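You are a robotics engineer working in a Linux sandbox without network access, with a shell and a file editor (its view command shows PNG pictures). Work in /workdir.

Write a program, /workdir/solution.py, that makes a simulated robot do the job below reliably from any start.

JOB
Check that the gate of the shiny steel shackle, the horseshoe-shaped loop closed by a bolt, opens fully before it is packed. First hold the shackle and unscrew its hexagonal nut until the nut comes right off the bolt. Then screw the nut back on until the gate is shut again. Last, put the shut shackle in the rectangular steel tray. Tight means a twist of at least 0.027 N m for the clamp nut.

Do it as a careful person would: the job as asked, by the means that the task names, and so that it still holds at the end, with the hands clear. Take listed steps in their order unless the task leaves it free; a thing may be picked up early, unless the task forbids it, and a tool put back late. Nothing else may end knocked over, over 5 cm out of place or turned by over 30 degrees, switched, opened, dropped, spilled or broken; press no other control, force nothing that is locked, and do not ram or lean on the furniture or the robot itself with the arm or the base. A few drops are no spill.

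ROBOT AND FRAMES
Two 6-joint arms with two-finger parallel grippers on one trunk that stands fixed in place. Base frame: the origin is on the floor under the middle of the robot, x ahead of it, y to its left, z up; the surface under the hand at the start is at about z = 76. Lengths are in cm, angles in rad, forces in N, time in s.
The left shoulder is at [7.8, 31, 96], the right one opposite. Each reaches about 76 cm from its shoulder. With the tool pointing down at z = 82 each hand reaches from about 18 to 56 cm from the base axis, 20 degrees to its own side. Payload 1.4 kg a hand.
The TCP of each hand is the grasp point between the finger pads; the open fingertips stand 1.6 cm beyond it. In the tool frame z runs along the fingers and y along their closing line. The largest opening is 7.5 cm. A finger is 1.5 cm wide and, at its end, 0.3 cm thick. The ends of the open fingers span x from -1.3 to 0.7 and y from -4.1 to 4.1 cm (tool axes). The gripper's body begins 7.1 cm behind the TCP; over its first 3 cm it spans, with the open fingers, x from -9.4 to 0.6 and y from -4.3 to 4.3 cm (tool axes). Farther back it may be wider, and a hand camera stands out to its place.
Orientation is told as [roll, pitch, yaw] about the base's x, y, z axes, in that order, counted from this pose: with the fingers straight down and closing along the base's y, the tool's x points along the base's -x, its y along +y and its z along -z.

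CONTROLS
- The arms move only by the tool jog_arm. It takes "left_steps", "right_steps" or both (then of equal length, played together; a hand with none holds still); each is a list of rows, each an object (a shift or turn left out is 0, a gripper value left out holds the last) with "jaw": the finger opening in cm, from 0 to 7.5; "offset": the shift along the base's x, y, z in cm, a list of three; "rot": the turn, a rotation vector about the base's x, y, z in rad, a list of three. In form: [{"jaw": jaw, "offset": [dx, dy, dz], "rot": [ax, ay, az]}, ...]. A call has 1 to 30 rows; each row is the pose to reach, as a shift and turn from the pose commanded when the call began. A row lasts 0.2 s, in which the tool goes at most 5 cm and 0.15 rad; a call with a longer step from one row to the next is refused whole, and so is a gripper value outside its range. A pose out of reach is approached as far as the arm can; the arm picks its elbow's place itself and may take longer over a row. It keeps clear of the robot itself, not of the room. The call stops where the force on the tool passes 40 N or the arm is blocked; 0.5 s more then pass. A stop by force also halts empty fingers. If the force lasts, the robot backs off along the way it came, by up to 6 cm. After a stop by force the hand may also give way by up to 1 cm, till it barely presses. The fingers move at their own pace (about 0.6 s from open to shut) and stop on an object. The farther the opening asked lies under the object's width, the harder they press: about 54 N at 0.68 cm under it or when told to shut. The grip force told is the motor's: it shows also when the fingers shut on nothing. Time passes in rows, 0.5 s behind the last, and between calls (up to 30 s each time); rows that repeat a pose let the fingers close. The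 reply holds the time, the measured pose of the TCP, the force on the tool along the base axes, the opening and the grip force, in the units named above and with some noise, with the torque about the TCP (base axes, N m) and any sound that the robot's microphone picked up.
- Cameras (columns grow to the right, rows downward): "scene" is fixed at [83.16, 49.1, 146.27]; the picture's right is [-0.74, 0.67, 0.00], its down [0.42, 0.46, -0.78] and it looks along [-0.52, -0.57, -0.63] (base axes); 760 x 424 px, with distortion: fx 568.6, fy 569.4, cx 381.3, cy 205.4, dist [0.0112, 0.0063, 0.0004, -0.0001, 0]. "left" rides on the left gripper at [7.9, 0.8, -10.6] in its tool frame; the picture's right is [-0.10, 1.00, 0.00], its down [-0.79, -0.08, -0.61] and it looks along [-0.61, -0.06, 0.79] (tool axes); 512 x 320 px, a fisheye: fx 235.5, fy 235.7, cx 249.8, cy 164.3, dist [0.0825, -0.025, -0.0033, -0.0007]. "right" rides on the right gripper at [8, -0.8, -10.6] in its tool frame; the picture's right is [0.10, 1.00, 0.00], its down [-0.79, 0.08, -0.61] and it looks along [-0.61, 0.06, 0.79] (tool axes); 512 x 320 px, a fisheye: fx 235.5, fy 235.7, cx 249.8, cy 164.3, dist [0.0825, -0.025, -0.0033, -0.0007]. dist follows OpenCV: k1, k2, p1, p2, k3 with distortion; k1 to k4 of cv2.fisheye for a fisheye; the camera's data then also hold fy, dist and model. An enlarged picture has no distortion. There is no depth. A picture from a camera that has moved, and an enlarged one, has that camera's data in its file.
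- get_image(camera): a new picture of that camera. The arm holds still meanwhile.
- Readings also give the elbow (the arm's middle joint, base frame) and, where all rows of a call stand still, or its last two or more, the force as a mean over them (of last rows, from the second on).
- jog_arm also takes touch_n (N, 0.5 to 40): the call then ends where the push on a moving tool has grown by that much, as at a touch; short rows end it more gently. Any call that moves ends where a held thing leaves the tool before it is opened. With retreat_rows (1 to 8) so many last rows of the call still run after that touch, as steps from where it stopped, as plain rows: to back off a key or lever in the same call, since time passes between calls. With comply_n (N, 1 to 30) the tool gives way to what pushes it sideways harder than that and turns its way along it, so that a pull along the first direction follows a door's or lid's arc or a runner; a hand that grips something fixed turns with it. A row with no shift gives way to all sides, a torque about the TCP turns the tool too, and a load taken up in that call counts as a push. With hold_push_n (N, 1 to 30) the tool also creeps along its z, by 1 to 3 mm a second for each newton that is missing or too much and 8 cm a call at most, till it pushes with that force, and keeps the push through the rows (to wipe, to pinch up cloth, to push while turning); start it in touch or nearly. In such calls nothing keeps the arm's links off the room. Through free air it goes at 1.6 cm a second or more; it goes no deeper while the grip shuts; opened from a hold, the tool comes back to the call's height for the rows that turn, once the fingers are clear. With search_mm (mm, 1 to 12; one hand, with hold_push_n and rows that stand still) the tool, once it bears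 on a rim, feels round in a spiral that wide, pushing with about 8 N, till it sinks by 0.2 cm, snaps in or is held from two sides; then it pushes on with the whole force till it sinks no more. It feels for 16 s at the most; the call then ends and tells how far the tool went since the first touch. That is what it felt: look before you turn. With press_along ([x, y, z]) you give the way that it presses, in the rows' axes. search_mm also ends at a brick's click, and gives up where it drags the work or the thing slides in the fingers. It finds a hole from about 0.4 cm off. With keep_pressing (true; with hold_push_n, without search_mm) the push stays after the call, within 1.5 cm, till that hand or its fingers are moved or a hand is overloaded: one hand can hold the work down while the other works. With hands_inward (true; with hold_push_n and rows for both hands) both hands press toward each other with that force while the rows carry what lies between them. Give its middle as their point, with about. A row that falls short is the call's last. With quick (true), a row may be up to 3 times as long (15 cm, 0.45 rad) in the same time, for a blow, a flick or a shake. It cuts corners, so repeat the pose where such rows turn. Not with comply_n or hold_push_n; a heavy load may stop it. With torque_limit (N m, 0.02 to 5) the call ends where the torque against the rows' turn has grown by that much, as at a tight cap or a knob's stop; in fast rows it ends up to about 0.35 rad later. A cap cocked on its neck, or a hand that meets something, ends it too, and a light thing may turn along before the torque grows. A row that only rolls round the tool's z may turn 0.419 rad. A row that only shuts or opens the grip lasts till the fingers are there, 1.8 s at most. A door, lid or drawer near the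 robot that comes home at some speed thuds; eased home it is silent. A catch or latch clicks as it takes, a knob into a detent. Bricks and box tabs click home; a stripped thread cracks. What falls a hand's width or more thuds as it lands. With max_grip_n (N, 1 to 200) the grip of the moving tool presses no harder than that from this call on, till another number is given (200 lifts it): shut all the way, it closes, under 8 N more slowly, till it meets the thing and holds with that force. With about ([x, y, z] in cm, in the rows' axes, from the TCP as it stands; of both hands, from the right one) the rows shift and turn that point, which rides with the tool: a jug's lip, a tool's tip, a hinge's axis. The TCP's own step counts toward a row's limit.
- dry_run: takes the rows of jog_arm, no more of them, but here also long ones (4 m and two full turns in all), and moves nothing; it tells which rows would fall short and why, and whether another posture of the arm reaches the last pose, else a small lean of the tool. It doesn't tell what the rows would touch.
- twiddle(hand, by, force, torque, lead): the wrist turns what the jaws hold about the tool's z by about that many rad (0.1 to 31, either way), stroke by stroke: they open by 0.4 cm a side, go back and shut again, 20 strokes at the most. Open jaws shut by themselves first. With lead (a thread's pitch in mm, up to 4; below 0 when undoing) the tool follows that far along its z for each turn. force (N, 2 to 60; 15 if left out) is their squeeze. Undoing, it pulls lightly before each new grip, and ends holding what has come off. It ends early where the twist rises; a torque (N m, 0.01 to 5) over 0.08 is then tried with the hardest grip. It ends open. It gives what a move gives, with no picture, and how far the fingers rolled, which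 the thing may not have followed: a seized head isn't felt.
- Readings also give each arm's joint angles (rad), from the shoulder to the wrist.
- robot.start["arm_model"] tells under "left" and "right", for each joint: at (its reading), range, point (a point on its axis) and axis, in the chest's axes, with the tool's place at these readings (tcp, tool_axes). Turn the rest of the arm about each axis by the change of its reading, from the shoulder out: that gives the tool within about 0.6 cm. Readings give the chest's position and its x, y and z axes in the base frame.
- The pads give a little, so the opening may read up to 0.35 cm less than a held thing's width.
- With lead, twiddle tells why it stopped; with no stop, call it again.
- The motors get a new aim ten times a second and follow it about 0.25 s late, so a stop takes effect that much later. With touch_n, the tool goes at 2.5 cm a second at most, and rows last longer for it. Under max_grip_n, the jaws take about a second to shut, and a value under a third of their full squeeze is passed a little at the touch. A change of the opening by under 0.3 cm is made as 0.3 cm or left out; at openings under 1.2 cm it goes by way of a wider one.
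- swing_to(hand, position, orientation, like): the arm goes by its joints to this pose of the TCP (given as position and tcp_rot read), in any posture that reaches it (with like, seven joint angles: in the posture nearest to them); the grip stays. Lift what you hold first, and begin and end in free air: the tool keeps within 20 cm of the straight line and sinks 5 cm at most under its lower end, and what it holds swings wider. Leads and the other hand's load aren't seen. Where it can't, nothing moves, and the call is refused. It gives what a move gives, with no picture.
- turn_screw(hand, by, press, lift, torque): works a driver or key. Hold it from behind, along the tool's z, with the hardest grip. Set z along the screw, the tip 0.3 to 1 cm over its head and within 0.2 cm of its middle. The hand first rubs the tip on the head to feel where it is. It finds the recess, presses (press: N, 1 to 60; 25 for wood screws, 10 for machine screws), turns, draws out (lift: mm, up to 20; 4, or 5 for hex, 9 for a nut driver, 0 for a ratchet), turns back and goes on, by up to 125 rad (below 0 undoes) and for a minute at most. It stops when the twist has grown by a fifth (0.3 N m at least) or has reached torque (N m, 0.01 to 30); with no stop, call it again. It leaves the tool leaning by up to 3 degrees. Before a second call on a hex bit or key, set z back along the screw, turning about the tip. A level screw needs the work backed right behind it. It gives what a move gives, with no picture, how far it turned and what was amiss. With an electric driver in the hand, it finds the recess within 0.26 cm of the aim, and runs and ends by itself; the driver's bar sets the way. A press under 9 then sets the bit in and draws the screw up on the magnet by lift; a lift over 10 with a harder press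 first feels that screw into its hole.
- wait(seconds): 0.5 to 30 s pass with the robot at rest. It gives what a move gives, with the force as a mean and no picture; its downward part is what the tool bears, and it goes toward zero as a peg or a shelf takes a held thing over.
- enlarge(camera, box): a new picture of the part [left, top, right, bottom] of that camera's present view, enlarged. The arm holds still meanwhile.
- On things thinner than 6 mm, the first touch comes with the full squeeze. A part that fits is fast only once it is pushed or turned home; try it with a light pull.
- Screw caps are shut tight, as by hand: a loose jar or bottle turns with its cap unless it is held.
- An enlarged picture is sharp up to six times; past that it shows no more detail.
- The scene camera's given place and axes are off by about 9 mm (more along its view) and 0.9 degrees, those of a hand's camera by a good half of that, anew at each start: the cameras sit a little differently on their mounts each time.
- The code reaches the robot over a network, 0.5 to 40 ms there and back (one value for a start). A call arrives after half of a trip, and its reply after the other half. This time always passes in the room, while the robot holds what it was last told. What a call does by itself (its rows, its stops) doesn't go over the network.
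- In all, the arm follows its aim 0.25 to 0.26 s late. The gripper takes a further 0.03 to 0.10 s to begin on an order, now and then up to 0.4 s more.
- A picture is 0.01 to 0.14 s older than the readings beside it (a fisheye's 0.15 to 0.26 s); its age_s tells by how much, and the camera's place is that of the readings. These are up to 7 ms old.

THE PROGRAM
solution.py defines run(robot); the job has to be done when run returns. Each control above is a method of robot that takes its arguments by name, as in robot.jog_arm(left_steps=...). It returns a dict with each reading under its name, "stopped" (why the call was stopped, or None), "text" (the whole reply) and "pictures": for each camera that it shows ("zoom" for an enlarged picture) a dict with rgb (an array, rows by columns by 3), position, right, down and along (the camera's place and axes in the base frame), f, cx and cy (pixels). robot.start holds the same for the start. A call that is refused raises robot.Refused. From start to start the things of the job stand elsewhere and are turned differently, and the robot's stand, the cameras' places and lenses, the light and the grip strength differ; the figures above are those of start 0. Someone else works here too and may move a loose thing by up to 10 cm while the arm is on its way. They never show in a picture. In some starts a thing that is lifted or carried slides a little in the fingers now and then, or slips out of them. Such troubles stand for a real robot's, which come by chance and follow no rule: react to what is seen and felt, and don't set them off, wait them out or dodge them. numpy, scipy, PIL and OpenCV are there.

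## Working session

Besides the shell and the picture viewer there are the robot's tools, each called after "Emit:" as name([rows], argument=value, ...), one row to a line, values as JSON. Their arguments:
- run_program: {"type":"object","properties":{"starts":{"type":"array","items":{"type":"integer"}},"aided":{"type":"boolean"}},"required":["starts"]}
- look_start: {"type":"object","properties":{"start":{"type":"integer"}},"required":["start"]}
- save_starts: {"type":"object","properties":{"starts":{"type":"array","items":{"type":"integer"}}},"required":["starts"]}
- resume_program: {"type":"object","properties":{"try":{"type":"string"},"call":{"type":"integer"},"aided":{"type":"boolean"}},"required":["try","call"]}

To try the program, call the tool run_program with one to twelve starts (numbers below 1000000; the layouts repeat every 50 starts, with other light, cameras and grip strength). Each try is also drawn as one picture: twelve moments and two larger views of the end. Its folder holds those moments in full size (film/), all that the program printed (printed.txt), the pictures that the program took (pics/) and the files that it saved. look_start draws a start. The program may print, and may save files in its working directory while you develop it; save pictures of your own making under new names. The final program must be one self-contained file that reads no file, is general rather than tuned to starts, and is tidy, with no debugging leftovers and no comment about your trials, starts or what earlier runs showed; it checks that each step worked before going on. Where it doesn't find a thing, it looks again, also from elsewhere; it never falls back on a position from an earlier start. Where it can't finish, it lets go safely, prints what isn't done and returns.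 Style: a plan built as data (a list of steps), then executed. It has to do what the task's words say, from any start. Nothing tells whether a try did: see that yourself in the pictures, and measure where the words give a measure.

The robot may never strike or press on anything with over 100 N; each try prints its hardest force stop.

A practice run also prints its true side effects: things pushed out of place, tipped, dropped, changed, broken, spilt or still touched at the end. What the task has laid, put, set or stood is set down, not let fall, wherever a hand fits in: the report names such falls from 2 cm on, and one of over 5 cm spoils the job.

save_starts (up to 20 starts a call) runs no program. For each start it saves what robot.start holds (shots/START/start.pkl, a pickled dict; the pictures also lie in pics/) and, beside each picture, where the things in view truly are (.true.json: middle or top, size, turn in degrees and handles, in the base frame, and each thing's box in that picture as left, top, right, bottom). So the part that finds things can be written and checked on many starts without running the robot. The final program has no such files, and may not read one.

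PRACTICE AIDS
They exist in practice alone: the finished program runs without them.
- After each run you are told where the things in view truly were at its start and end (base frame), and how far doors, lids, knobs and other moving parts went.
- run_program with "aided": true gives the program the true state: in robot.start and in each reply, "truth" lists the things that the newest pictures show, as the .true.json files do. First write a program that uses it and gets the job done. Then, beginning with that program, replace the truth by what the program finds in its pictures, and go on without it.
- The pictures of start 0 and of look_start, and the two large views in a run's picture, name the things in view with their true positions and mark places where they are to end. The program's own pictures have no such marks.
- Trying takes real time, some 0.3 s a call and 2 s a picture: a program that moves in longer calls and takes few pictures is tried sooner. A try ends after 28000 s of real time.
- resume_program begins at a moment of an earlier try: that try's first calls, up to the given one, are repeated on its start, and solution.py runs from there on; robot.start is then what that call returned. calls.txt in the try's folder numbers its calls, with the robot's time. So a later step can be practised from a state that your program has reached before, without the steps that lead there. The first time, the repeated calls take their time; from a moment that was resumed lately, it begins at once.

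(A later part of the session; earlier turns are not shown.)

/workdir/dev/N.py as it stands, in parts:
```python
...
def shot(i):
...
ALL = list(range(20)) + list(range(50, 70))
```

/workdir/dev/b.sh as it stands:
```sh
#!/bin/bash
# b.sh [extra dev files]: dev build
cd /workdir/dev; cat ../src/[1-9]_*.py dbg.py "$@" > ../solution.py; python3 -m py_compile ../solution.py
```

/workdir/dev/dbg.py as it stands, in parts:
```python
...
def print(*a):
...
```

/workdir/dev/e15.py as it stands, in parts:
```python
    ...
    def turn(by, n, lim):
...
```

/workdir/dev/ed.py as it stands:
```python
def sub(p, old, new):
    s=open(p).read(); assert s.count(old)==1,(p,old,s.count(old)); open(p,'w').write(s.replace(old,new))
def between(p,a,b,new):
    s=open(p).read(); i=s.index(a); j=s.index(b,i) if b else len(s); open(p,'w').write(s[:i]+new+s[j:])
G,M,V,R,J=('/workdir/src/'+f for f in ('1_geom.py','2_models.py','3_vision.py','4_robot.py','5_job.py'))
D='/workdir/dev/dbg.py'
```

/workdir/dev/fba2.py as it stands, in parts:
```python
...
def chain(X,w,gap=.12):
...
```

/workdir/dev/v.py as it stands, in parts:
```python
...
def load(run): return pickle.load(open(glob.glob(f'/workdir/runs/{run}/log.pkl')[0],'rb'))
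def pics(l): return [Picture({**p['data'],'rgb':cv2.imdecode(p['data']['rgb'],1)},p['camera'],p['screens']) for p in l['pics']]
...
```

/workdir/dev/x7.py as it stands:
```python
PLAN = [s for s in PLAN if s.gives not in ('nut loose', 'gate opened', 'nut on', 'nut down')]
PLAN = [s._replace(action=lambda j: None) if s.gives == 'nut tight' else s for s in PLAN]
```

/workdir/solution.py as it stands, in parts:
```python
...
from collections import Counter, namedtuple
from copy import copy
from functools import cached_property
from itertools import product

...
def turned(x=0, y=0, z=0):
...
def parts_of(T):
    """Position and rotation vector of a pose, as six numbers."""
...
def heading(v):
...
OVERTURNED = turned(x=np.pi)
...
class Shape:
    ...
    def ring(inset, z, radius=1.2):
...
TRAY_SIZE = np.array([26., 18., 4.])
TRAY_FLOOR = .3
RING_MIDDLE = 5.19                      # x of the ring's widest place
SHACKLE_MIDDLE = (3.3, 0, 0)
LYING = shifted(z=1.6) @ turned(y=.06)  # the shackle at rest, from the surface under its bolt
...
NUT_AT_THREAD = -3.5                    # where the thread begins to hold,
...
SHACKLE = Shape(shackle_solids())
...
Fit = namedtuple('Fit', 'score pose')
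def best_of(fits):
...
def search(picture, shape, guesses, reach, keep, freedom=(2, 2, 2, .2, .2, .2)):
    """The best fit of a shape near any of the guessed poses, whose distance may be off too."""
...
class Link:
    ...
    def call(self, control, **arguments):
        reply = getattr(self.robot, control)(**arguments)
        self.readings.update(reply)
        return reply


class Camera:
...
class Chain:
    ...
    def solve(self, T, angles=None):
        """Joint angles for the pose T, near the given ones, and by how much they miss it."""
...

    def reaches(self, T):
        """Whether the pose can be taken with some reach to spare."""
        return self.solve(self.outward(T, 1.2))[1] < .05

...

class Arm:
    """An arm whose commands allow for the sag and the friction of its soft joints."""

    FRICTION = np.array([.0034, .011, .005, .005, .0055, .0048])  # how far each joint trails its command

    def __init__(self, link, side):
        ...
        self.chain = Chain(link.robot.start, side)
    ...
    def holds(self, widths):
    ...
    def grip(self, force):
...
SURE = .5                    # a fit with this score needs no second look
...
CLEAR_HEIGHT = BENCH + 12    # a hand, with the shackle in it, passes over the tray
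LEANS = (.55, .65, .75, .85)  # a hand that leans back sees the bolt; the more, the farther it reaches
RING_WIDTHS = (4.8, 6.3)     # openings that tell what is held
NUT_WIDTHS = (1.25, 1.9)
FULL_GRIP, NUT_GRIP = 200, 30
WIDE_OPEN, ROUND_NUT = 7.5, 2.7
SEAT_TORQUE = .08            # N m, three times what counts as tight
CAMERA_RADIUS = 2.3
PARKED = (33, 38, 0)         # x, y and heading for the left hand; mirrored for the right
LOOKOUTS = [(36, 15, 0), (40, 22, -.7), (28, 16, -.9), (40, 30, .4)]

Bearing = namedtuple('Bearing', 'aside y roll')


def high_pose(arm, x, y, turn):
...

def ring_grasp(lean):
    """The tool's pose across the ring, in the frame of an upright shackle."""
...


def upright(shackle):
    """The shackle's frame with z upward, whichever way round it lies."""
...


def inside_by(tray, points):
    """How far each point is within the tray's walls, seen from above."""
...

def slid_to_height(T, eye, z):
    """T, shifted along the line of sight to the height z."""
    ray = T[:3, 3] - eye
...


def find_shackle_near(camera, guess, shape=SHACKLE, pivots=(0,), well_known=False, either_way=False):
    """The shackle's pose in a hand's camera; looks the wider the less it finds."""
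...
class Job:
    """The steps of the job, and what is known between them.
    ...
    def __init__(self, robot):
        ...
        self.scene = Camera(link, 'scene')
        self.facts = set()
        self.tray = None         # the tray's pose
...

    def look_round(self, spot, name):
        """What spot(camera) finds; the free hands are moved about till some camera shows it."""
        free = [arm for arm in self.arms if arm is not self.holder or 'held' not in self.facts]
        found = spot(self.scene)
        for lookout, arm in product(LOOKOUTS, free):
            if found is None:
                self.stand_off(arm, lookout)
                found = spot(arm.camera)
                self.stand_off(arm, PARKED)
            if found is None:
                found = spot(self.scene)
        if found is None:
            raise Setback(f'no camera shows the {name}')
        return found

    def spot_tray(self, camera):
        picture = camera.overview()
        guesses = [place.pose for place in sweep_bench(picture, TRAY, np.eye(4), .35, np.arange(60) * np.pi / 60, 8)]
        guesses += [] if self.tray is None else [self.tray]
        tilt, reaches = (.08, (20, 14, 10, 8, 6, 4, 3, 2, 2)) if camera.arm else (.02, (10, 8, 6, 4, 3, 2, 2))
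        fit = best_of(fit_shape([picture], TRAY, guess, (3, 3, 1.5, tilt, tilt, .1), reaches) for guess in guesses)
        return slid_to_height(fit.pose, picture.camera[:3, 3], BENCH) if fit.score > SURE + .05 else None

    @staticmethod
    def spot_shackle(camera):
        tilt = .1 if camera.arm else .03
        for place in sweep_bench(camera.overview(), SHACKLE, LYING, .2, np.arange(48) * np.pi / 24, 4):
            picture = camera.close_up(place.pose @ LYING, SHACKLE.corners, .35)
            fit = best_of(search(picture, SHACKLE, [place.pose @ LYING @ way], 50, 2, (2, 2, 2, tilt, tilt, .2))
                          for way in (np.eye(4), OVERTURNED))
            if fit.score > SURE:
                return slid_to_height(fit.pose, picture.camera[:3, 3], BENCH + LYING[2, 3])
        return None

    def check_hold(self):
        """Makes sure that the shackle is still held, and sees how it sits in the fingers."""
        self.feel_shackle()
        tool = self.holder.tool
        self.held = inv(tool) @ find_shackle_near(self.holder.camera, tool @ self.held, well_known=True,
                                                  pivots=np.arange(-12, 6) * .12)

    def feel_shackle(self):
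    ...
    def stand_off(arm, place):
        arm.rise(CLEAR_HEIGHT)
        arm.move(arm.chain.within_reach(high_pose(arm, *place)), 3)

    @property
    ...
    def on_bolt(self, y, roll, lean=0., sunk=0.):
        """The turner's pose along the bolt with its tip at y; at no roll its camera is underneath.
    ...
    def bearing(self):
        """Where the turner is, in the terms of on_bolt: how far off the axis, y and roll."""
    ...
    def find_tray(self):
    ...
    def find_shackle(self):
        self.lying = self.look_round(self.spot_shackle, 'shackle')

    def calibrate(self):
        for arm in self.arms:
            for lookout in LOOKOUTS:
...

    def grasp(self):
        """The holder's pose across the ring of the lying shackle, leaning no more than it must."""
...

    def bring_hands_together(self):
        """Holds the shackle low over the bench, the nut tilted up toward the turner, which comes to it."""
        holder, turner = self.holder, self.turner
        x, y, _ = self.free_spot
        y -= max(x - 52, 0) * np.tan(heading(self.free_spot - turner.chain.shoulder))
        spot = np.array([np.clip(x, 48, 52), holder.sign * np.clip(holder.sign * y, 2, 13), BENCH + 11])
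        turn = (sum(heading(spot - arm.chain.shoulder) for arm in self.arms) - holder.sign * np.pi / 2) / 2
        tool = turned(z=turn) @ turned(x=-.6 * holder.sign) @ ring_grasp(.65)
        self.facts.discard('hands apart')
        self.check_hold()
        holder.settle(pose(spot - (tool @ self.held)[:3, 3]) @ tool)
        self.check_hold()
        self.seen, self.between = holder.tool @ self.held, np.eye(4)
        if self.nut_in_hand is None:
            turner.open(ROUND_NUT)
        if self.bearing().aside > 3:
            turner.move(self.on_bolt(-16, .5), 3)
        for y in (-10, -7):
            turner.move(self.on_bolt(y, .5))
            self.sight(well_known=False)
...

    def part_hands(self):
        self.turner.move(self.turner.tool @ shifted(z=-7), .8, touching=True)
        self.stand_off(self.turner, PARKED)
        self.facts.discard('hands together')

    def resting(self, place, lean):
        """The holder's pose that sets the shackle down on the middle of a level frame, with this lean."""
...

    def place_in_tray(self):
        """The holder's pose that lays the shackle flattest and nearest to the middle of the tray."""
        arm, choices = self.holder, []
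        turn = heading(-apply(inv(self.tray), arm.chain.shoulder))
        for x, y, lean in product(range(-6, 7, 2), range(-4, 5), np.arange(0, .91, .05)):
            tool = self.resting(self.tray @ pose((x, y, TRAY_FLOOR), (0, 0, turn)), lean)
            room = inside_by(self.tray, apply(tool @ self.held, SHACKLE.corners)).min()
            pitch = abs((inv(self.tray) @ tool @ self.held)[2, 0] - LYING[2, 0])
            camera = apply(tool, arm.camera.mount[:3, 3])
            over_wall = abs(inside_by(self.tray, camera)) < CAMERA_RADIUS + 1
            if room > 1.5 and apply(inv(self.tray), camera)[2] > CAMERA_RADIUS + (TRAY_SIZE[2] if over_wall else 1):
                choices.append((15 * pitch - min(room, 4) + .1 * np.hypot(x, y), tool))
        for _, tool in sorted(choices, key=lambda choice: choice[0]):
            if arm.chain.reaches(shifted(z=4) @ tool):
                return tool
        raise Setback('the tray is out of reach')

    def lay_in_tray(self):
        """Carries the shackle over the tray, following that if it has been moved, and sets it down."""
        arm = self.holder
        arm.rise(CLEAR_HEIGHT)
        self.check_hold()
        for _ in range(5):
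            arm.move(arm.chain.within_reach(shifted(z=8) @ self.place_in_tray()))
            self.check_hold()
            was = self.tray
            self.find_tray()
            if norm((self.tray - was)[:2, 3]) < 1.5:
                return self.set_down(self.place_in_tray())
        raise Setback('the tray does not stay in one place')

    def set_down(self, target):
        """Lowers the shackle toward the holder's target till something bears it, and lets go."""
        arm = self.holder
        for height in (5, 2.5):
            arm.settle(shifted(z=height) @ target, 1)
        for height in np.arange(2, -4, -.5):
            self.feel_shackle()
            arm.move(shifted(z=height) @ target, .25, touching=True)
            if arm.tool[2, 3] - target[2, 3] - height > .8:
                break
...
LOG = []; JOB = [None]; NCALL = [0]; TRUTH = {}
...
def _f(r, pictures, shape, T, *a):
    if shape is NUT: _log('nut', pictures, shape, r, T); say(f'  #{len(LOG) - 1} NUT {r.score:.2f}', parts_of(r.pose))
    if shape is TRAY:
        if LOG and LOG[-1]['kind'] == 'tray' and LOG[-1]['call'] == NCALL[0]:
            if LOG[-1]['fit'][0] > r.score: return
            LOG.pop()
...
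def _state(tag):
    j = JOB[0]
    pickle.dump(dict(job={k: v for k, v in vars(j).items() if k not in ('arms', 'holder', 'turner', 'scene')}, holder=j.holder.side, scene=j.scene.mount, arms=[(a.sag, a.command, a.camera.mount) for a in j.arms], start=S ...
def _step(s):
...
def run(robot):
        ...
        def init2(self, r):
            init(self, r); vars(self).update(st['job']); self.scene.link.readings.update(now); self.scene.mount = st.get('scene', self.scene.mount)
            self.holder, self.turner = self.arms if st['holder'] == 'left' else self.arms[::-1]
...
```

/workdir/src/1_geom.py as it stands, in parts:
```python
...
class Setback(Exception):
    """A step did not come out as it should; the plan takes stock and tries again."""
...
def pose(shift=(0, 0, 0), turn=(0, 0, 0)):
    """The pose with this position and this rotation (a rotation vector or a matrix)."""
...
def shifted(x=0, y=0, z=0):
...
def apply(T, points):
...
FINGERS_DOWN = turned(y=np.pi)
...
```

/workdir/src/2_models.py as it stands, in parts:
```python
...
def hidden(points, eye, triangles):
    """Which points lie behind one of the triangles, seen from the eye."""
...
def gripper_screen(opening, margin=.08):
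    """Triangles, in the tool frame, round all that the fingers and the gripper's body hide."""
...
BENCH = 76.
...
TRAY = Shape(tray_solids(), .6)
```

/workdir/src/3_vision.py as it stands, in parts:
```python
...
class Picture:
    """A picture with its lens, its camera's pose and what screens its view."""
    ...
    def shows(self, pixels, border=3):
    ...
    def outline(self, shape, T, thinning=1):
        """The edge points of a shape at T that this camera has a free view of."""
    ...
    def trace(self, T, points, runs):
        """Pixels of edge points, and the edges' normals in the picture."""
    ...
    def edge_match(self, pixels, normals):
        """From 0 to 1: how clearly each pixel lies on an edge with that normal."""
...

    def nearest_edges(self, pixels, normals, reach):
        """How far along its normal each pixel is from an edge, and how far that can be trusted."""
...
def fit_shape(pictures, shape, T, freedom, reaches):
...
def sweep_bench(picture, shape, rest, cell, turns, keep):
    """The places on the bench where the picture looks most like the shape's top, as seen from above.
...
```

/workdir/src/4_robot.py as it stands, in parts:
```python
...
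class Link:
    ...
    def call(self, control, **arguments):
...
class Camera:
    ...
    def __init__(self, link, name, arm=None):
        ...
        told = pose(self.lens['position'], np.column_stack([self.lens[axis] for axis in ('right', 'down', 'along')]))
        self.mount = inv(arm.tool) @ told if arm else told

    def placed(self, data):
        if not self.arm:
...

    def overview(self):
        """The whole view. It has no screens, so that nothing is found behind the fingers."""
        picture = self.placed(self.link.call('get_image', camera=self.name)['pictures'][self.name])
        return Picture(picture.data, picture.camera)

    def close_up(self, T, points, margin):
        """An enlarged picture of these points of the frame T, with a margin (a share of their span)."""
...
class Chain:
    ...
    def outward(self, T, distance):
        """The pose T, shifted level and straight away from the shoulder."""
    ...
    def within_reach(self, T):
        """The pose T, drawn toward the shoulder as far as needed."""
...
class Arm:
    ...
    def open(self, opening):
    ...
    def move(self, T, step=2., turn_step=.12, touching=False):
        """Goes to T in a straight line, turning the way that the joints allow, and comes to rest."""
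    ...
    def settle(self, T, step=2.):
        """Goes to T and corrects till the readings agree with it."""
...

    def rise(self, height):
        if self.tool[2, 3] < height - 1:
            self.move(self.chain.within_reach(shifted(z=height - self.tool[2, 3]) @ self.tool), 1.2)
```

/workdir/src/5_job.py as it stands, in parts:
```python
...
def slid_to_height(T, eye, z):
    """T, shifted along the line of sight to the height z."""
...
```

```bash
cd /workdir/dev; cat v.py; cat > t21.py <<'E'
from v import *
def fits(picture, arm):
    guesses = [place.pose for place in sweep_bench(picture, TRAY, np.eye(4), .35, np.arange(60) * np.pi / 60, 8)]
    tilt, reaches = (.08, (20, 14, 10, 8, 6, 4, 3, 2, 2)) if arm else (.02, (10, 8, 6, 4, 3, 2, 2))
    return [fit_shape([picture], TRAY, guess, (3, 3, 1.5, tilt, tilt, .1), reaches) for guess in guesses]
def one(a):
    kind,i=a
    if kind=='hover':
        L=[e for e in load(i) if e['kind']=='tray']
        if len(L)<2: return None
        p=pics(L[1])[0]; c=shot(int(i.split('start')[1]))[1]['steel tray']['centre']; scr=[]
    else:
        s,t=shot(i); L=s['pictures'][kind]; p=Picture(L,pose(L['position'], np.column_stack([L[a] for a in ('right','down','along')]))); c=t['steel tray']['centre']; scr=[]
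        if kind!='scene':
            tool=pose(s[kind+'_position'], Rotation.from_euler('xyz', s[kind+'_tcp_rot']).as_matrix()) @ FINGERS_DOWN
            scr=[apply(tool,gripper_screen(7.5,.4))]
    return dict(kind=kind,i=i,data=p.data,camera=p.camera,scr=scr,c=np.array(c),fits=[tuple(f) for f in fits(p,kind in('left','right'))])
from multiprocessing import Pool
jobs=[(k,i) for k in ('scene','left','right') for i in ALL]+[('hover',d.split('/')[-1]) for d in sorted(glob.glob('/workdir/runs/030_*'))]
pickle.dump([r for r in Pool(8).map(one,jobs) if r],open('/tmp/trayfits.pkl','wb'))
E
time python3 t21.py
cat > t22.py <<'E'
from N import *
R=pickle.load(open('/tmp/trayfits.pkl','rb'))
def sc(p,T,scr):
    P,D=p.outline(TRAY,T); n=len(P)
    px,nm=p.trace(T,P,D)
    seen=p.shows(px)
    if scr: seen&=~hidden(apply(T,P),p.camera[:3,3],scr[0])
    m=p.edge_match(px[None]+np.array([-1,0,1])[:,None,None]*nm,nm).max(0)
    return (m*seen).sum()/max(seen.sum(),.7*n)
for kind in ('scene','hover','right','left'):
    A=[]
    for r in R:
        if r['kind']!=kind: continue
        p=Picture(r['data'],r['camera']); row=[]
        F=[(s,sc(p,T,r['scr']),norm(slid_to_height(T,p.camera[:3,3],BENCH)[:2,3]-r['c'][:2])) for s,T in r['fits']]
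        for k in (0,1):
            row+=[max([f[k] for f in F if f[2]<4.5],default=np.nan),max([f[k] for f in F if f[2]>=6],default=0)]
        A.append(row)
    A=np.array(A)
    print(kind)
    for k,n in enumerate(('old true','old false','new true','new false')): print('  ',n,np.sort(A[:,k]).round(2)[:14] if k%2==0 else np.sort(A[:,k]).round(2)[::-1][:10])
E
python3 t22.py
```

```text
from N import *
def load(run): return pickle.load(open(glob.glob(f'/workdir/runs/{run}/log.pkl')[0],'rb'))
def pics(l): return [Picture({**p['data'],'rgb':cv2.imdecode(p['data']['rgb'],1)},p['camera'],p['screens']) for p in l['pics']]
if __name__=='__main__':
    L=load(sys.argv[1]);sel=sys.argv[2]
    idx=list(map(int,sel.split(','))) if sel.lstrip('-')[0].isdigit() else [i for i,l in enumerate(L) if any(s in l['who']+l['kind'] for s in sel.split(','))]
    ims=[];lab=[]
    for i in idx:
        for p,P in zip(pics(L[i]),L[i]['P']): ims.append(draw(p,[(P,L[i]['fit'][1])] if len(sys.argv)<6 else []));lab.append(f"{i} {L[i]['who'][-28:]} {L[i]['fit'][0]:.2f}")
    mont(ims,'../pics/m.png',int(sys.argv[3]),int(sys.argv[4]),lab)
scene
   old true [0.58 0.62 0.64 0.65 0.65 0.66 0.67 0.67 0.67 0.68 0.68 0.68 0.69 0.69]
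   old false [0.55 0.49 0.46 0.44 0.44 0.44 0.44 0.44 0.43 0.43]
   new true [0.71 0.78 0.88 0.88 0.88 0.88 0.88 0.89 0.89 0.89 0.89 0.89 0.89 0.89]
   new false [0.66 0.55 0.53 0.52 0.51 0.51 0.51 0.5  0.49 0.49]
hover
   old true [0.57 0.57 0.57 0.58 0.61 0.62 0.62 0.63 0.65 0.65  nan]
   old false [0.45 0.41 0.4  0.39 0.39 0.38 0.37 0.33 0.32 0.31]
   new true [0.74 0.76 0.77 0.78 0.78 0.78 0.79 0.8  0.8  0.81  nan]
   new false [0.58 0.46 0.46 0.46 0.44 0.44 0.44 0.41 0.41 0.39]
right
   old true [0.57 0.57 0.6  0.6  0.6  0.61 0.61 0.61 0.64 0.65 0.66 0.67 0.67 0.67]
   old false [0.63 0.58 0.58 0.57 0.56 0.55 0.54 0.54 0.54 0.53]
   new true [0.73 0.82 0.85 0.87 0.88 0.88 0.88 0.88 0.89 0.89 0.9  0.91 0.91 0.91]
   new false [0.65 0.62 0.6  0.58 0.58 0.57 0.56 0.55 0.53 0.49]
left
   old true [0.39 0.52 0.54 0.54 0.54 0.56 0.58 0.64 0.64 0.66 0.67 0.69 0.7  0.73]
   old false [0.65 0.64 0.62 0.61 0.6  0.58 0.56 0.55 0.55 0.54]
   new true [0.52 0.71 0.76 0.76 0.77 0.78 0.8  0.85 0.85 0.86 0.87 0.87 0.9  0.92]
   new false [0.75 0.73 0.73 0.64 0.63 0.63 0.62 0.61 0.6  0.58]
real	0m32.279s
user	1m2.708s
sys	0m0.692s
```

```bash
cd /workdir/dev; sed -i 's|/max(seen.sum(),.7\*n)|/n|' t22.py; cat >> t22.py <<'E'
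for r in R:
    p=Picture(r['data'],r['camera'])
    F=[(sc(p,T,r['scr']),slid_to_height(T,p.camera[:3,3],BENCH)[:2,3]-r['c'][:2]) for s,T in r['fits']]
    b=max(F,key=lambda f:f[0])
    if b[0]>.6 and norm(b[1])>3 or r['kind'] in('right','scene') and b[0]<.75: print(r['kind'],r['i'],round(b[0],2),b[1])
E
python3 t22.py | grep -v old
```

```text
scene
   new true [0.71 0.78 0.88 0.88 0.88 0.88 0.88 0.89 0.89 0.89 0.89 0.89 0.89 0.89]
   new false [0.66 0.55 0.53 0.52 0.51 0.51 0.51 0.5  0.49 0.49]
hover
   new true [0.74 0.76 0.77 0.78 0.78 0.78 0.79 0.8  0.8  0.81  nan]
   new false [0.58 0.46 0.46 0.46 0.44 0.44 0.44 0.41 0.41 0.39]
right
   new true [0.55 0.57 0.63 0.65 0.66 0.7  0.71 0.73 0.74 0.74 0.74 0.74 0.75 0.76]
   new false [0.6  0.58 0.56 0.46 0.41 0.41 0.41 0.4  0.38 0.37]
left
   new true [0.4  0.5  0.53 0.54 0.54 0.55 0.6  0.62 0.63 0.7  0.7  0.73 0.75 0.77]
   new false [0.75 0.63 0.63 0.57 0.55 0.54 0.54 0.52 0.5  0.5 ]
scene 16 0.71 [ 0.934 -2.173]
scene 58 0.9 [-2.993 -1.402]
left 2 0.65 [1.347 4.671]
left 4 0.7 [ 0.591 -3.563]
left 58 0.9 [0.089 4.335]
right 4 0.7 [0.443 1.261]
right 6 0.73 [1.141 0.766]
right 7 0.71 [1.64  1.008]
right 8 0.57 [0.923 2.394]
right 11 0.65 [2.459 2.041]
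right 14 0.74 [-0.078  0.564]
right 16 0.55 [-0.505  0.236]
right 17 0.74 [-1.311 -2.958]
right 58 0.74 [1.166 1.373]
right 59 0.74 [ 1.157 -0.719]
right 60 0.63 [-0.179  1.022]
right 61 0.77 [2.673 1.835]
right 66 0.58 [24.526 32.849]
right 67 0.66 [-1.552 -2.837]
```

```bash
cd /workdir/dev; sed -i 's|    if scr: seen.*||' t22.py; python3 t22.py | grep -v old
```

```text
scene
   new true [0.71 0.78 0.88 0.88 0.88 0.88 0.88 0.89 0.89 0.89 0.89 0.89 0.89 0.89]
   new false [0.66 0.55 0.53 0.52 0.51 0.51 0.51 0.5  0.49 0.49]
hover
   new true [0.74 0.76 0.77 0.78 0.78 0.78 0.79 0.8  0.8  0.81  nan]
   new false [0.58 0.46 0.46 0.46 0.44 0.44 0.44 0.41 0.41 0.39]
right
   new true [0.55 0.7  0.74 0.76 0.76 0.78 0.8  0.8  0.81 0.81 0.81 0.82 0.83 0.83]
   new false [0.66 0.65 0.61 0.6  0.6  0.59 0.59 0.58 0.57 0.55]
left
   new true [0.5  0.51 0.53 0.55 0.66 0.68 0.7  0.7  0.7  0.75 0.78 0.8  0.81 0.83]
   new false [0.75 0.69 0.68 0.63 0.63 0.61 0.6  0.6  0.59 0.58]
scene 16 0.71 [ 0.934 -2.173]
scene 58 0.9 [-2.993 -1.402]
left 2 0.65 [1.347 4.671]
left 4 0.75 [ 0.591 -3.563]
left 7 0.6 [-3.021 32.945]
left 12 0.61 [ 2.14  -4.078]
left 16 0.68 [73.408  8.08 ]
left 58 0.9 [0.089 4.335]
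left 59 0.61 [-7.086 36.875]
left 62 0.69 [ 2.453 -6.263]
right 8 0.7 [0.923 2.394]
right 11 0.76 [2.943 0.654]
right 16 0.6 [31.241 -8.323]
right 17 0.87 [-1.311 -2.958]
right 60 0.74 [-0.181  1.021]
right 61 0.83 [2.673 1.835]
right 66 0.66 [20.618 24.533]
right 67 0.8 [-1.552 -2.837]
```

```bash
cd /workdir; cp -r src /tmp/src_030; cd dev; cat > e1.py <<'E'
from ed import *
sub(V,'''    def nearest_edges(self''','''    def share_shown(self, shape, T):
        """The share of the whole outline of a shape at T that shows as an edge."""
        pixels, normals = self.trace(T, *self.outline(shape, T))
        if not len(pixels):
            return 0
        matches = self.edge_match(pixels + np.multiply.outer((-1, 0, 1), normals), normals).max(0)
        return matches @ self.shows(pixels) / len(shape.outline(apply(inv(T), self.camera[:3, 3]))[0])

    def nearest_edges(self''')
between(R,'    def overview(self):','    def close_up(','''    def overview(self):
        return self.placed(self.link.call('get_image', camera=self.name)['pictures'][self.name])

''')
sub(R,'''        self.mount = inv(arm.tool) @ told if arm else told
''','''        self.mount = inv(arm.tool) @ told if arm else told
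        self.offset = np.zeros(2)  # from where it shows things on the bench to where the hands meet them
''')
sub(R,'''    def overview(self):''','''    def on_bench(self, T, height):
        """The pose of a far thing that shows at T and lies this high over the bench."""
        ray = (T - self.placed(self.lens).camera)[:3, 3]
        return shifted(*self.offset) @ pose(ray * (BENCH + height - T[2, 3]) / ray[2]) @ T

    def learn_offset(self, shown, known):
        if shown is not None and norm((known - shown)[:2, 3]) < 6:
            self.offset += (known - shown)[:2, 3]

    def overview(self):''')
between(R,'    def rise(self, height):',None,'''    def rise(self, height):
        if self.tool[2, 3] < height - 1:
            self.move(self.chain.within_reach(shifted(z=height - self.tool[2, 3]) @ self.tool), 1.2)

    def back_off(self, distance):
        self.move(self.tool @ shifted(z=-distance), .7, touching=True)

    def unfold(self):
        """Takes a hand that is drawn in close to the trunk out to where it has room to turn."""
        cramped = 25 - norm((self.tool[:3, 3] - self.chain.shoulder)[:2])
        if cramped > 3:
            self.move(self.chain.outward(self.tool, cramped))

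    def lower(self, T):
        """Comes down toward T till something bears the hand or its load; tells how far over T that is."""
        for height in (8, 5):
            self.settle(self.chain.within_reach(shifted(z=height) @ T))
        for height in (4, 3, *np.arange(2, -4, -.5)):
            self.move(shifted(z=height) @ T, .3, touching=True)
            if (over := (self.tool - T)[2, 3]) > height + .8:
                return over
        raise Setback(f'the {self.side} hand finds nothing to set its load on')


''')
E
python3 e1.py; tail -c 300 ../src/4_robot.py | cat -A | tail -5; python3 - <<'E'
from N import *
for i in range(20):
    s,t=shot(i); c=np.array(t['gate clamp']['centre']); tr=np.array(t['steel tray']['centre'])
    near=sorted([(round(norm((np.array(v.get('centre',v.get('top')))-c)[:2])),k) for k,v in t.items() if k not in('gate clamp','clamp nut')])[:3]
    print(i,c[:2],t['gate clamp'].get('turn'),tr[:2],round(norm(c[:2]-[6,30])),round(norm(c[:2]-[6,-30])),near)
E
```

```text
            if (over := (self.tool - T)[2, 3]) > height + .8:$
                return over$
        raise Setback(f'the {self.side} hand finds nothing to set its load on')$
$
$
0 [53.5  6.1] None [ 36.2 -14.1] 53 60 [(27, 'steel tray'), (35, 'angle iron'), (35, 'stone chip')]
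1 [57.1  9.6] None [41.8 -7.4] 55 65 [(23, 'steel tray'), (30, 'stone chip'), (35, 'angle iron')]
2 [57.1  2.6] None [ 40.  -14.9] 58 61 [(24, 'steel tray'), (35, 'angle iron'), (36, 'stone chip')]
3 [60.6  6.1] None [ 38.4 -21.3] 60 65 [(33, 'stone chip'), (35, 'angle iron'), (35, 'steel tray')]
4 [53.5  6.1] None [ 33.9 -15.8] 53 60 [(29, 'steel tray'), (34, 'stone chip'), (35, 'angle iron')]
5 [57.1 16.7] None [42.9 -3.1] 53 69 [(24, 'steel tray'), (31, 'stone chip'), (35, 'angle iron')]
6 [60.6 13.2] None [ 39.7 -10.5] 57 70 [(32, 'steel tray'), (35, 'angle iron'), (41, 'scrap plate')]
7 [53.5  6.1] None [ 35.4 -13.1] 53 60 [(26, 'steel tray'), (28, 'stone chip'), (35, 'angle iron')]
8 [60.6 13.2] None [41.8 -6.2] 57 70 [(27, 'steel tray'), (35, 'angle iron'), (41, 'scrap plate')]
9 [57.1  2.6] None [ 40.  -19.7] 58 61 [(28, 'steel tray'), (31, 'stone chip'), (35, 'angle iron')]
10 [57.1  9.6] None [ 43.5 -12.2] 55 65 [(26, 'steel tray'), (31, 'stone chip'), (35, 'angle iron')]
11 [64.1  9.7] None [45.6 -8.8] 62 70 [(26, 'steel tray'), (35, 'angle iron'), (41, 'scrap plate')]
12 [57.1  9.6] None [41.8 -8.7] 55 65 [(24, 'steel tray'), (35, 'angle iron'), (35, 'stone chip')]
13 [53.5  6.1] None [ 33.8 -17.7] 53 60 [(31, 'steel tray'), (32, 'stone chip'), (35, 'angle iron')]
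14 [57.1  9.6] None [ 34.4 -14.9] 55 65 [(33, 'steel tray'), (35, 'angle iron'), (37, 'stone chip')]
15 [53.5 13.2] None [36.2 -9.9] 50 64 [(29, 'steel tray'), (35, 'angle iron'), (36, 'stone chip')]
16 [50.   9.6] None [ 25.6 -12. ] 48 59 [(33, 'steel tray'), (35, 'angle iron'), (41, 'scrap plate')]
17 [53.5 13.2] None [39.7 -5.2] 50 64 [(23, 'steel tray'), (31, 'stone chip'), (35, 'angle iron')]
18 [53.5  6.1] None [ 35.7 -13.5] 53 60 [(26, 'steel tray'), (35, 'angle iron'), (37, 'stone chip')]
19 [57.1  9.6] None [41.6 -6.6] 55 65 [(22, 'steel tray'), (35, 'angle iron'), (35, 'stone chip')]
```

```bash
cd /workdir/dev; cat > e2.py <<'E'
from ed import *
between(R,'    def reaches(self, T):','class Arm:','''    def shortfall(self, T):
        """0 if the pose can be taken with some reach to spare, else about the distance that is lacking."""
        return round(self.solve(self.outward(T, 1.2))[1], 1)

    def within_reach(self, T):
        """The pose T, drawn toward the shoulder as far as needed."""
        nearer = (self.outward(T, -distance) for distance in range(16))
        return next(filterfalse(self.shortfall, nearer), T)


''')
sub(G,'from itertools import product','from itertools import filterfalse, product')
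sub(G,'from copy import copy\n','from contextlib import suppress\nfrom copy import copy\n')
sub(R,'''        reply = getattr(self.robot, control)(**arguments)
''','''        try:
            reply = getattr(self.robot, control)(**arguments)
        except self.robot.Refused as refusal:
            raise Setback(f'{control} was refused ({refusal})') from refusal
''')
sub(J,"LEANS = (.55, .65, .75, .85)  # a hand that leans back sees the bolt; the more, the farther it reaches\n","")
sub(J,"CAMERA_RADIUS = 2.3\n","")
sub(J,"""
Bearing = namedtuple('Bearing', 'aside y roll')
""","""LEANS = (.55, .65, .75, .85, .3, 0)  # a hand that leans back sees the bolt, and reaches farther

Bearing = namedtuple('Bearing', 'aside y roll')
Grasp = namedtuple('Grasp', 'arm turn tool')
""")
between(J,'def ring_grasp(','def upright(','''def ring_grasp(lean, turn=0):
    """The tool's pose across the ring, in the frame of an upright shackle."""
    return shifted(RING_MIDDLE) @ turned(z=turn) @ shifted(-.44, 0, .75) @ turned(y=-lean) @ FINGERS_DOWN


def suits_work(arm, held):
    """Whether a hand that holds the shackle like this sees the nut and can offer it to the other hand."""
    off = ring_grasp(.7) @ (held if arm.side == 'left' else held @ OVERTURNED)
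    return (np.abs(parts_of(shifted(-RING_MIDDLE) @ off @ shifted(RING_MIDDLE))) < (.9, .9, .9, .25, .38, .25)).all()


def slant(shackle):
    """How far the shackle is from lying flat."""
    return abs(shackle[2, 0] - LYING[2, 0])


''')
between(J,'def slid_to_height(','def find_shackle_near(','')
between(J,'    def look_round(','    def check_hold(','''    def look_round(self, spot, name):
        """What spot(camera) finds; the hands are moved about till some camera shows it."""
        found = spot(self.scene)
        if found is None and 'held' in self.facts:
            found = spot(self.turner.camera)
            if found is None:
                self.hold_aside()
                found = spot(self.scene)
        free = [self.turner] if 'held' in self.facts else self.arms[::-1]
        for lookout, arm in product([PARKED, *LOOKOUTS], free):
            if found is None:
                with suppress(Setback):
                    self.stand_off(arm, lookout)
                found = spot(arm.camera)
                self.stand_off(arm, PARKED)
            if found is None:
                found = spot(self.scene)
        if found is None:
            raise Setback(f'no camera shows the {name}')
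        return found

    def spot_tray(self, camera):
        picture = camera.overview()
        guesses = [place.pose for place in sweep_bench(picture, TRAY, np.eye(4), .35, np.arange(60) * np.pi / 60, 8)]
        guesses += [] if self.tray is None else [shifted(*-camera.offset) @ self.tray]
        tilt, reaches = (.08, (20, 14, 10, 8, 6, 4, 3, 2, 2)) if camera.arm else (.02, (10, 8, 6, 4, 3, 2, 2))
        trays = [fit_shape([picture], TRAY, guess, (3, 3, 1.5, tilt, tilt, .1), reaches).pose for guess in guesses]
        fit = best_of(Fit(picture.share_shown(TRAY, tray), tray) for tray in trays)
        return camera.on_bench(fit.pose, 0) if fit.score > .68 else None

    @staticmethod
    def spot_shackle(camera):
        tilt = .1 if camera.arm else .03
        for place in sweep_bench(camera.overview(), SHACKLE, LYING, .2, np.arange(48) * np.pi / 24, 4):
            picture = camera.close_up(place.pose @ LYING, SHACKLE.corners, .35)
            fit = best_of(search(picture, SHACKLE, [place.pose @ LYING @ way], 50, 2, (2, 2, 2, tilt, tilt, .2))
                          for way in (np.eye(4), OVERTURNED))
            if fit.score > SURE:
                return camera.on_bench(fit.pose, LYING[2, 3])
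        return None

''')
sub(J,'''        arm.rise(CLEAR_HEIGHT)
        arm.move(arm.chain.within_reach(high_pose(arm, *place)), 3)
''','''        arm.unfold()
        arm.rise(CLEAR_HEIGHT)
        arm.move(arm.chain.within_reach(high_pose(arm, *place)), 3)

    def hold_aside(self):
        """Takes the shackle back over the clear bench where it lay."""
        arm = self.holder
        place = pose(self.free_spot, (0, 0, heading(self.free_spot - arm.chain.shoulder)))
        arm.move(arm.chain.within_reach(shifted(z=8) @ self.resting(place, LEANS[0])))
''')
between(J,'    def grasp(self):','    def bring_hands_together(','''    def clear_of_tray(self, arm, tool):
        """Whether the camera and the open fingers of a hand at this pose keep off the tray's walls."""
        points = apply(tool, [arm.camera.mount[:3, 3], (0, 4, 0), (0, -4, 0)])
        over = np.maximum(points[:, 2] - BENCH - TRAY_SIZE[2], 0)
        return (np.hypot(inside_by(self.tray, points), over) > (2.8, 1, 1)).all()

    def best_grasp(self, arms, turns):
        """The grasp for the lying shackle: within reach, clear of the tray and, if it can be, fit for the work."""
        def drawbacks(grasp):
            arm, _, tool = grasp
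            return arm.chain.shortfall(tool), not self.clear_of_tray(arm, tool), not suits_work(arm, inv(tool) @ self.lying)
        return min((Grasp(arm, turn, upright(self.lying) @ ring_grasp(lean, turn))
                    for turn, lean, arm in product(turns, LEANS, arms)), key=drawbacks)

    def take_hold(self):
        """Picks the shackle up by its ring."""
        arm, turn, tool = self.best_grasp(self.arms if self.nut_in_hand is None else [self.holder], (0, np.pi))
        self.holder, self.turner = self.arms if arm is self.arms[0] else self.arms[::-1]
        arm.move(arm.chain.within_reach(shifted(z=3) @ tool @ shifted(z=-10)), 3)
        self.lying = find_shackle_near(arm.camera, self.lying, either_way=True)
        by_scene = self.spot_shackle(self.scene)
        tool = self.best_grasp([arm], [turn]).tool
        for back in (6, 3, 1.2, 0, 0, 0, 0, 0):
            arm.settle(tool @ shifted(z=-back), 1.5 if back > 2 else .6)
            was, self.lying = self.lying, find_shackle_near(arm.camera, self.lying, well_known=True)
            if norm(apply(self.lying, SHACKLE.corners) - apply(was, SHACKLE.corners), axis=1).max() > 1.5:
                raise Setback('the shackle has been moved')
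            tool = self.best_grasp([arm], [turn]).tool
            if norm((tool - arm.tool)[:3, 3]) < .28:
                break
        else:
            raise Setback('the hand does not come to rest round the ring')
        self.held = inv(arm.tool) @ self.lying
        self.scene.learn_offset(by_scene, self.lying)
        arm.grip(FULL_GRIP)
        self.feel_shackle()
        self.facts.add('held')
        arm.rise(CLEAR_HEIGHT)
        self.check_hold()

    def lay_aside(self):
        """Sets the shackle down where, and turned so that, a hand can take it as the work needs it."""
        arm, choices = self.holder, []
        spots = self.free_spot, apply(self.tray, (0, 0, TRAY_FLOOR))
        for (rank, spot), turn, lean in product(enumerate(spots), np.arange(-4, 5) * .45, LEANS):
            tool = self.resting(pose(spot, (0, 0, heading(spot - arm.chain.shoulder) + turn)), lean)
            shackle = tool @ self.held
            lacking = self.arms[int(shackle[2, 2] < 0)].chain.shortfall(upright(shackle) @ ring_grasp(.65))
            cost = lacking + 8 * slant(shackle) + rank + abs(turn) / 4
            choices.append(((arm.chain.shortfall(tool), not self.clear_of_tray(arm, tool), cost), tool))
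        self.stand_off(self.turner, PARKED)
        self.set_down(min(choices, key=lambda choice: choice[0])[1])

''')
sub(J,'''        self.lying = self.look_round(self.spot_shackle, 'shackle')
''','''        self.lying = self.look_round(self.spot_shackle, 'shackle')
        if self.free_spot is None:
            self.free_spot = np.r_[apply(self.lying, SHACKLE_MIDDLE)[:2], BENCH]
''')
sub(J,'''        holder, turner = self.holder, self.turner
        x, y, _ = self.free_spot
''','''        holder, turner = self.holder, self.turner
        self.check_hold()
        if not suits_work(holder, self.held):
            self.lay_aside()
            raise Setback('the shackle has to be taken anew')
        x, y, _ = self.free_spot
''')
sub(J,'''        self.facts.discard('hands apart')
        self.check_hold()
        holder.settle(''','''        holder.settle(''')
sub(J,'''        if self.nut_in_hand is None:
            turner.open(ROUND_NUT)
        if self.bearing().aside > 3:
            turner.move(self.on_bolt(-16, .5), 3)
''','''        if self.nut_in_hand is None:
            turner.open(ROUND_NUT)
        if self.bearing().aside > 3:
            turner.move(self.on_bolt(-16, .5), 3)
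        self.facts.discard('hands apart')
''')
between(J,'    def part_hands(','    def resting(','''    def part_hands(self):
        self.turner.back_off(7)
        self.stand_off(self.turner, PARKED)

''')
between(J,'    def place_in_tray(',None,'''    def place_in_tray(self):
        """The holder's pose that lays the shackle flattest and nearest to the middle of the tray."""
        arm, choices = self.holder, []
        turn = heading(self.tray[:3, 3] - arm.chain.shoulder)
        for x, y, lean in product(range(-6, 7, 2), range(-4, 5), np.arange(0, .86, .05)):
            spot = *apply(self.tray, (x, y, 0))[:2], BENCH + TRAY_FLOOR
            tool = self.resting(pose(spot, (0, 0, turn)), lean)
            room = inside_by(self.tray, apply(tool @ self.held, SHACKLE.corners)).min()
            if room > 1.5 and self.clear_of_tray(arm, tool):
                choices.append((15 * slant(tool @ self.held) - min(room, 4) + .1 * np.hypot(x, y), tool))
        for _, tool in sorted(choices, key=lambda choice: choice[0]):
            if not arm.chain.shortfall(shifted(z=4) @ tool):
                return tool
        raise Setback('the tray is out of reach')

    def lay_in_tray(self):
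        """Carries the shackle over the tray, following that if it has been moved, and sets it down."""
        arm = self.holder
        arm.rise(CLEAR_HEIGHT)
        self.check_hold()
        self.find_tray()
        self.turner.camera.learn_offset(self.spot_tray(self.turner.camera), self.tray)
        for _ in range(5):
            arm.move(arm.chain.within_reach(shifted(z=8) @ self.place_in_tray()))
            self.check_hold()
            was = self.tray
            self.find_tray()
            if norm((self.tray - was)[:2, 3]) < 1.5:
                return self.set_down(self.place_in_tray())
        raise Setback('the tray does not stay in one place')

    def set_down(self, tool):
        """Lowers the shackle toward this pose of the holder till it is borne, and lets go."""
        arm = self.holder
        if arm.lower(tool) > 2.2:
            arm.rise(CLEAR_HEIGHT)
            raise Setback('the shackle meets something on its way down')
        self.feel_shackle()
        self.lying = arm.tool @ self.held
        arm.open(WIDE_OPEN)
        self.facts.discard('held')
        arm.move(arm.chain.within_reach(shifted(z=10) @ arm.tool @ shifted(z=-4)), .8)

    def confirm(self):
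        """Takes the hand away and sees that the shackle lies in the tray."""
        self.facts.discard('laid down')
        self.lying = find_shackle_near(self.holder.camera, self.lying)
        self.stand_off(self.holder, PARKED)
        self.find_tray()
        if inside_by(self.tray, apply(self.lying, SHACKLE_MIDDLE)) < 2 or abs(self.lying[2, 2]) < .97:
            raise Setback('the shackle does not lie flat within the walls')
        self.facts.add('laid down')

    # After a setback ----------------------------------------------------------------------------

    def take_stock(self):
        """Parts the hands and drops the facts that no longer hold."""
        holder, turner = self.holder, self.turner
        if not holder.holds(RING_WIDTHS):
            self.facts -= {'held', 'shackle found', 'tray found'}
            holder.open(WIDE_OPEN)
        if self.nut_in_hand is not None and not turner.holds(NUT_WIDTHS):
            self.facts -= {'nut loose', 'gate opened'}
            self.nut_in_hand, self.nut_y = None, NUT_AT_THREAD - .15
        if 'hands apart' not in self.facts:
            self.facts = self.facts - {'hands together'} | {'hands apart'}
            if 'held' not in self.facts:
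                holder.back_off(7)
            if self.nut_in_hand is None:
                if 'held' not in self.facts and turner.holds(NUT_WIDTHS):
                    turner.lower(shifted(z=BENCH + 4 - turner.tool[2, 3]) @ turner.tool)
                turner.open(ROUND_NUT)
            turner.back_off(7)
        if 'held' not in self.facts or 'nut tight' in self.facts:
            self.stand_off(turner, PARKED)
        if 'held' not in self.facts:
            self.stand_off(holder, PARKED)

    def put_away(self, arm):
        """Sets whatever the hand holds on the clear bench, and takes the hand away."""
        if arm.holds(RING_WIDTHS) or arm.holds(NUT_WIDTHS):
            spot = self.free_spot + (0, 4 * arm.sign, 2)
            tool = pose(spot, (0, 0, heading(spot - arm.chain.shoulder))) @ turned(y=-.75) @ FINGERS_DOWN
            arm.rise(CLEAR_HEIGHT)
            arm.lower(arm.chain.within_reach(tool))
            arm.open(min(arm.opening + 2, WIDE_OPEN))
        self.stand_off(arm, PARKED)


# ----------------------------------------------------------------------------------------------
# The plan
# ----------------------------------------------------------------------------------------------

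# A step is due while neither the fact that it gives nor the one that it is needed for holds.
Step = namedtuple('Step', 'name action gives needed_for tries')

PLAN = [
    Step('find the tray', Job.find_tray, 'tray found', 'laid down', 2),
    Step('find the shackle', Job.find_shackle, 'shackle found', 'laid down', 2),
    Step('find how the hand cameras sit', Job.calibrate, 'calibrated', 'laid down', 3),
    Step('take hold of the shackle', Job.take_hold, 'held', 'laid down', 8),
    Step('bring the free hand to the nut', Job.bring_hands_together, 'hands together', 'nut tight', 8),
    Step('unscrew the nut', Job.unscrew, 'nut loose', 'gate opened', 6),
    Step('take the nut right off the bolt', Job.take_nut_off, 'gate opened', 'nut on', 4),
    Step('start the nut on the thread again', Job.start_thread, 'nut on', 'nut down', 6),
    Step('screw the nut down', Job.run_nut_down, 'nut down', 'nut tight', 6),
    Step('tighten the nut', Job.tighten, 'nut tight', 'laid down', 6),
    Step('take the free hand away', Job.part_hands, 'hands apart', 'laid down', 3),
    Step('lay the shackle in the tray', Job.lay_in_tray, 'laid down', 'packed', 6),
    Step('see that it lies in the tray', Job.confirm, 'packed', 'packed', 3),
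]


def run(robot):
    job, setbacks = Job(robot), Counter()
    while due := [step for step in PLAN if not {step.gives, step.needed_for} & job.facts]:
        step = due[0]
        if setbacks[step] == step.tries:
            for arm in (job.turner, job.holder):
                with suppress(Setback):
                    job.put_away(arm)
            print(f"Not done: {'; '.join(step.name for step in due)}.")
            return
        try:
            step.action(job)
            job.facts.add(step.gives)
            print(f'Done: {step.name}.')
        except Setback as setback:
            print(f'Could not {step.name}: {setback}.')
            setbacks[step] += 1
            with suppress(Setback):
                job.take_stock()
''')
sub(J,"self.facts = set()","self.facts = {'hands apart'}")
sub(D,'''if LOG[-1]['fit'][0] > r.score: return''','''if LOG[-1]['fit'][0] > r.score: return ''')
sub(D,'''    if shape is TRAY:
''','''    if shape is TRAY:
        r = Fit(pictures[0].share_shown(TRAY, r.pose), r.pose)
''')
sub(D,"scene=j.scene.mount,","offset=j.scene.offset,")
sub(D,"self.scene.mount = st.get('scene', self.scene.mount)","self.scene.offset = st.get('offset', self.scene.offset)")
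E
python3 e2.py; ./b.sh x7.py; grep -n "reaches(\|slid_to\|CAMERA_RAD" ../src/*.py; python3 -m pyflakes ../solution.py 2>&1 | head
```

```text
python3.13: No module named pyflakes
```

Emit:
run_program(starts=[16,59,11])

```text
start 16: the program ran to its end; ended at 253 s after 228 calls; force stops 0; side effects: none; picture: runs/031_start16/film.png
truly, at the start (base frame, cm): gate clamp middle [50.0, 9.6, 77.4], turned 0.0 degrees; steel tray middle [25.6, -12.0, 78.0], turned 58.0 degrees; rusty plate middle [39.8, -37.3, 76.1], turned -135.0 degrees; scrap plate middle [46.2, -30.9, 76.1], turned -135.0 degrees; angle iron middle [52.3, -25.3, 77.7], turned 126.0 degrees; cement flake middle [51.3, -44.2, 76.2], turned -32.0 degrees; cement flake middle [52.7, -42.1, 76.1], turned -5.0 degrees; clamp nut middle [46.7, 7.4, 77.6], turned 0.0 degrees; stone chip middle [55.9, -23.3, 76.8], turned -104.0 degrees; polish tin middle [14.8, -62.9, 77.4], turned -135.0 degrees; stone chip middle [57.0, -39.6, 76.4], turned -112.0 degrees; stone chip middle [58.4, -26.3, 76.5], turned -125.0 degrees; stone chip middle [57.5, -20.0, 76.7], turned -78.0 degrees; cement flake middle [55.8, -49.2, 76.2], turned -24.0 degrees; stone chip middle [60.4, -23.7, 76.3], turned -29.0 degrees; stone chip middle [61.4, -34.3, 76.4], turned -121.0 degrees
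truly, at the end (base frame, cm): gate clamp middle [50.6, 13.4, 77.4], turned -25.0 degrees; steel tray middle [25.5, -12.0, 78.0], turned 58.0 degrees; rusty plate middle [39.8, -37.3, 76.1], turned -135.0 degrees; scrap plate middle [46.2, -30.9, 76.1], turned -135.0 degrees; cement flake middle [51.3, -44.2, 76.2], turned -32.0 degrees; cement flake middle [52.7, -42.1, 76.1], turned -5.0 degrees; angle iron middle [52.3, -25.3, 77.7], turned 126.0 degrees; stone chip middle [57.0, -39.6, 76.4], turned -112.0 degrees; cement flake middle [55.8, -49.2, 76.2], turned -24.0 degrees; gear wheel middle [41.8, -65.9, 80.0], turned -135.0 degrees; clamp nut middle [46.7, 12.9, 77.6], turned -25.0 degrees; stone chip middle [55.9, -23.3, 76.8], turned -104.0 degrees; stone chip middle [60.7, -40.1, 76.4], turned -36.0 degrees; stone chip middle [58.4, -26.3, 76.5], turned -125.0 degrees; stone chip middle [61.4, -34.3, 76.4], turned -121.0 degrees; polish tin middle [14.8, -62.9, 77.4], turned -135.0 degrees
[78] Could not lay the shackle in the tray: no camera shows the tray.
[105] Could not lay the shackle in the tray: no camera shows the tray.
[132] Could not lay the shackle in the tray: no camera shows the tray.
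[158] Could not lay the shackle in the tray: no camera shows the tray.
[185] Could not lay the shackle in the tray: no camera shows the tray.
[212] Could not lay the shackle in the tray: no camera shows the tray.
[228] Not done: lay the shackle in the tray; see that it lies in the tray.
[228] real 347 cpu 50

start 59: the program ran to its end; ended at 126 s after 129 calls; force stops 0; side effects: none; picture: runs/031_start59/film.png
truly, at the start (base frame, cm): gate clamp middle [57.1, 2.6, 77.4], turned 0.0 degrees; steel tray middle [40.0, -19.7, 78.0], turned 138.0 degrees; rusty plate middle [46.9, -44.4, 76.1], turned -135.0 degrees; scrap plate middle [53.3, -38.0, 76.1], turned -135.0 degrees; angle iron middle [59.4, -32.4, 77.7], turned 126.0 degrees; stone chip middle [63.0, -30.4, 76.8], turned -104.0 degrees; stone chip middle [64.6, -27.0, 76.7], turned -78.0 degrees; stone chip middle [65.5, -33.4, 76.5], turned -125.0 degrees; stone chip middle [68.6, -35.3, 76.4], turned -41.0 degrees; cement flake middle [58.4, -51.3, 76.2], turned -32.0 degrees
truly, at the end (base frame, cm): gate clamp middle [38.6, -16.9, 77.8], turned -57.0 degrees; steel tray middle [40.0, -19.7, 78.0], turned 138.0 degrees; rusty plate middle [46.9, -44.4, 76.1], turned -135.0 degrees; clamp nut middle [34.9, -15.3, 78.0], turned -57.0 degrees; scrap plate middle [53.3, -38.0, 76.1], turned -135.0 degrees; angle iron middle [59.4, -32.4, 77.7], turned 126.0 degrees; cement flake middle [58.4, -51.3, 76.2], turned -32.0 degrees; cement flake middle [56.2, -56.7, 76.2], turned 3.0 degrees; stone chip middle [63.0, -30.4, 76.8], turned -104.0 degrees; stone chip middle [64.1, -46.7, 76.4], turned -112.0 degrees; stone chip middle [65.5, -33.4, 76.5], turned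 -125.0 degrees; stone chip middle [64.6, -27.0, 76.7], turned -78.0 degrees; polish tin middle [21.9, -70.0, 77.4], turned -135.0 degrees; stone chip middle [68.4, -41.3, 76.4], turned -121.0 degrees; stone chip middle [68.6, -35.3, 76.4], turned -41.0 degrees; stone chip middle [67.8, -47.2, 76.4], turned -36.0 degrees
[102] Could not lay the shackle in the tray: the shackle meets something on its way down.
[129] real 149 cpu 22

start 11: the program ran to its end; ended at 99 s after 91 calls; force stops 0; side effects: none; picture: runs/031_start11/film.png
truly, at the start (base frame, cm): gate clamp middle [64.1, 9.7, 77.4], turned 0.0 degrees; steel tray middle [45.6, -8.8, 78.0], turned 107.0 degrees; rusty plate middle [54.0, -37.3, 76.1], turned -135.0 degrees; clamp nut middle [60.8, 7.5, 77.6], turned 0.0 degrees; scrap plate middle [60.4, -30.9, 76.1], turned -135.0 degrees; angle iron middle [66.5, -25.3, 77.7], turned 126.0 degrees
truly, at the end (base frame, cm): gate clamp middle [47.5, -13.5, 77.8], turned -49.0 degrees; steel tray middle [45.6, -8.8, 78.0], turned 107.0 degrees; rusty plate middle [54.0, -37.3, 76.1], turned -135.0 degrees; polish tin middle [29.0, -62.9, 77.4], turned -135.0 degrees; clamp nut middle [43.7, -12.5, 78.0], turned -49.0 degrees; cement flake middle [57.6, -47.6, 76.2], turned -16.0 degrees; scrap plate middle [60.4, -30.9, 76.1], turned -135.0 degrees; cement flake middle [61.4, -52.8, 76.1], turned 26.0 degrees; cement flake middle [63.2, -49.6, 76.2], turned 3.0 degrees; wax tin middle [35.7, -71.1, 77.7], turned -135.0 degrees; cement flake middle [65.5, -44.2, 76.2], turned -32.0 degrees; cement flake middle [66.8, -42.1, 76.1], turned -5.0 degrees; angle iron middle [66.5, -25.3, 77.7], turned 126.0 degrees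; gear wheel middle [56.0, -65.9, 80.0], turned -135.0 degrees; cement flake middle [64.1, -53.6, 76.2], turned -102.0 degrees; wire end middle [67.0, -47.8, 76.1], turned -92.0 degrees
[91] real 106 cpu 16
```

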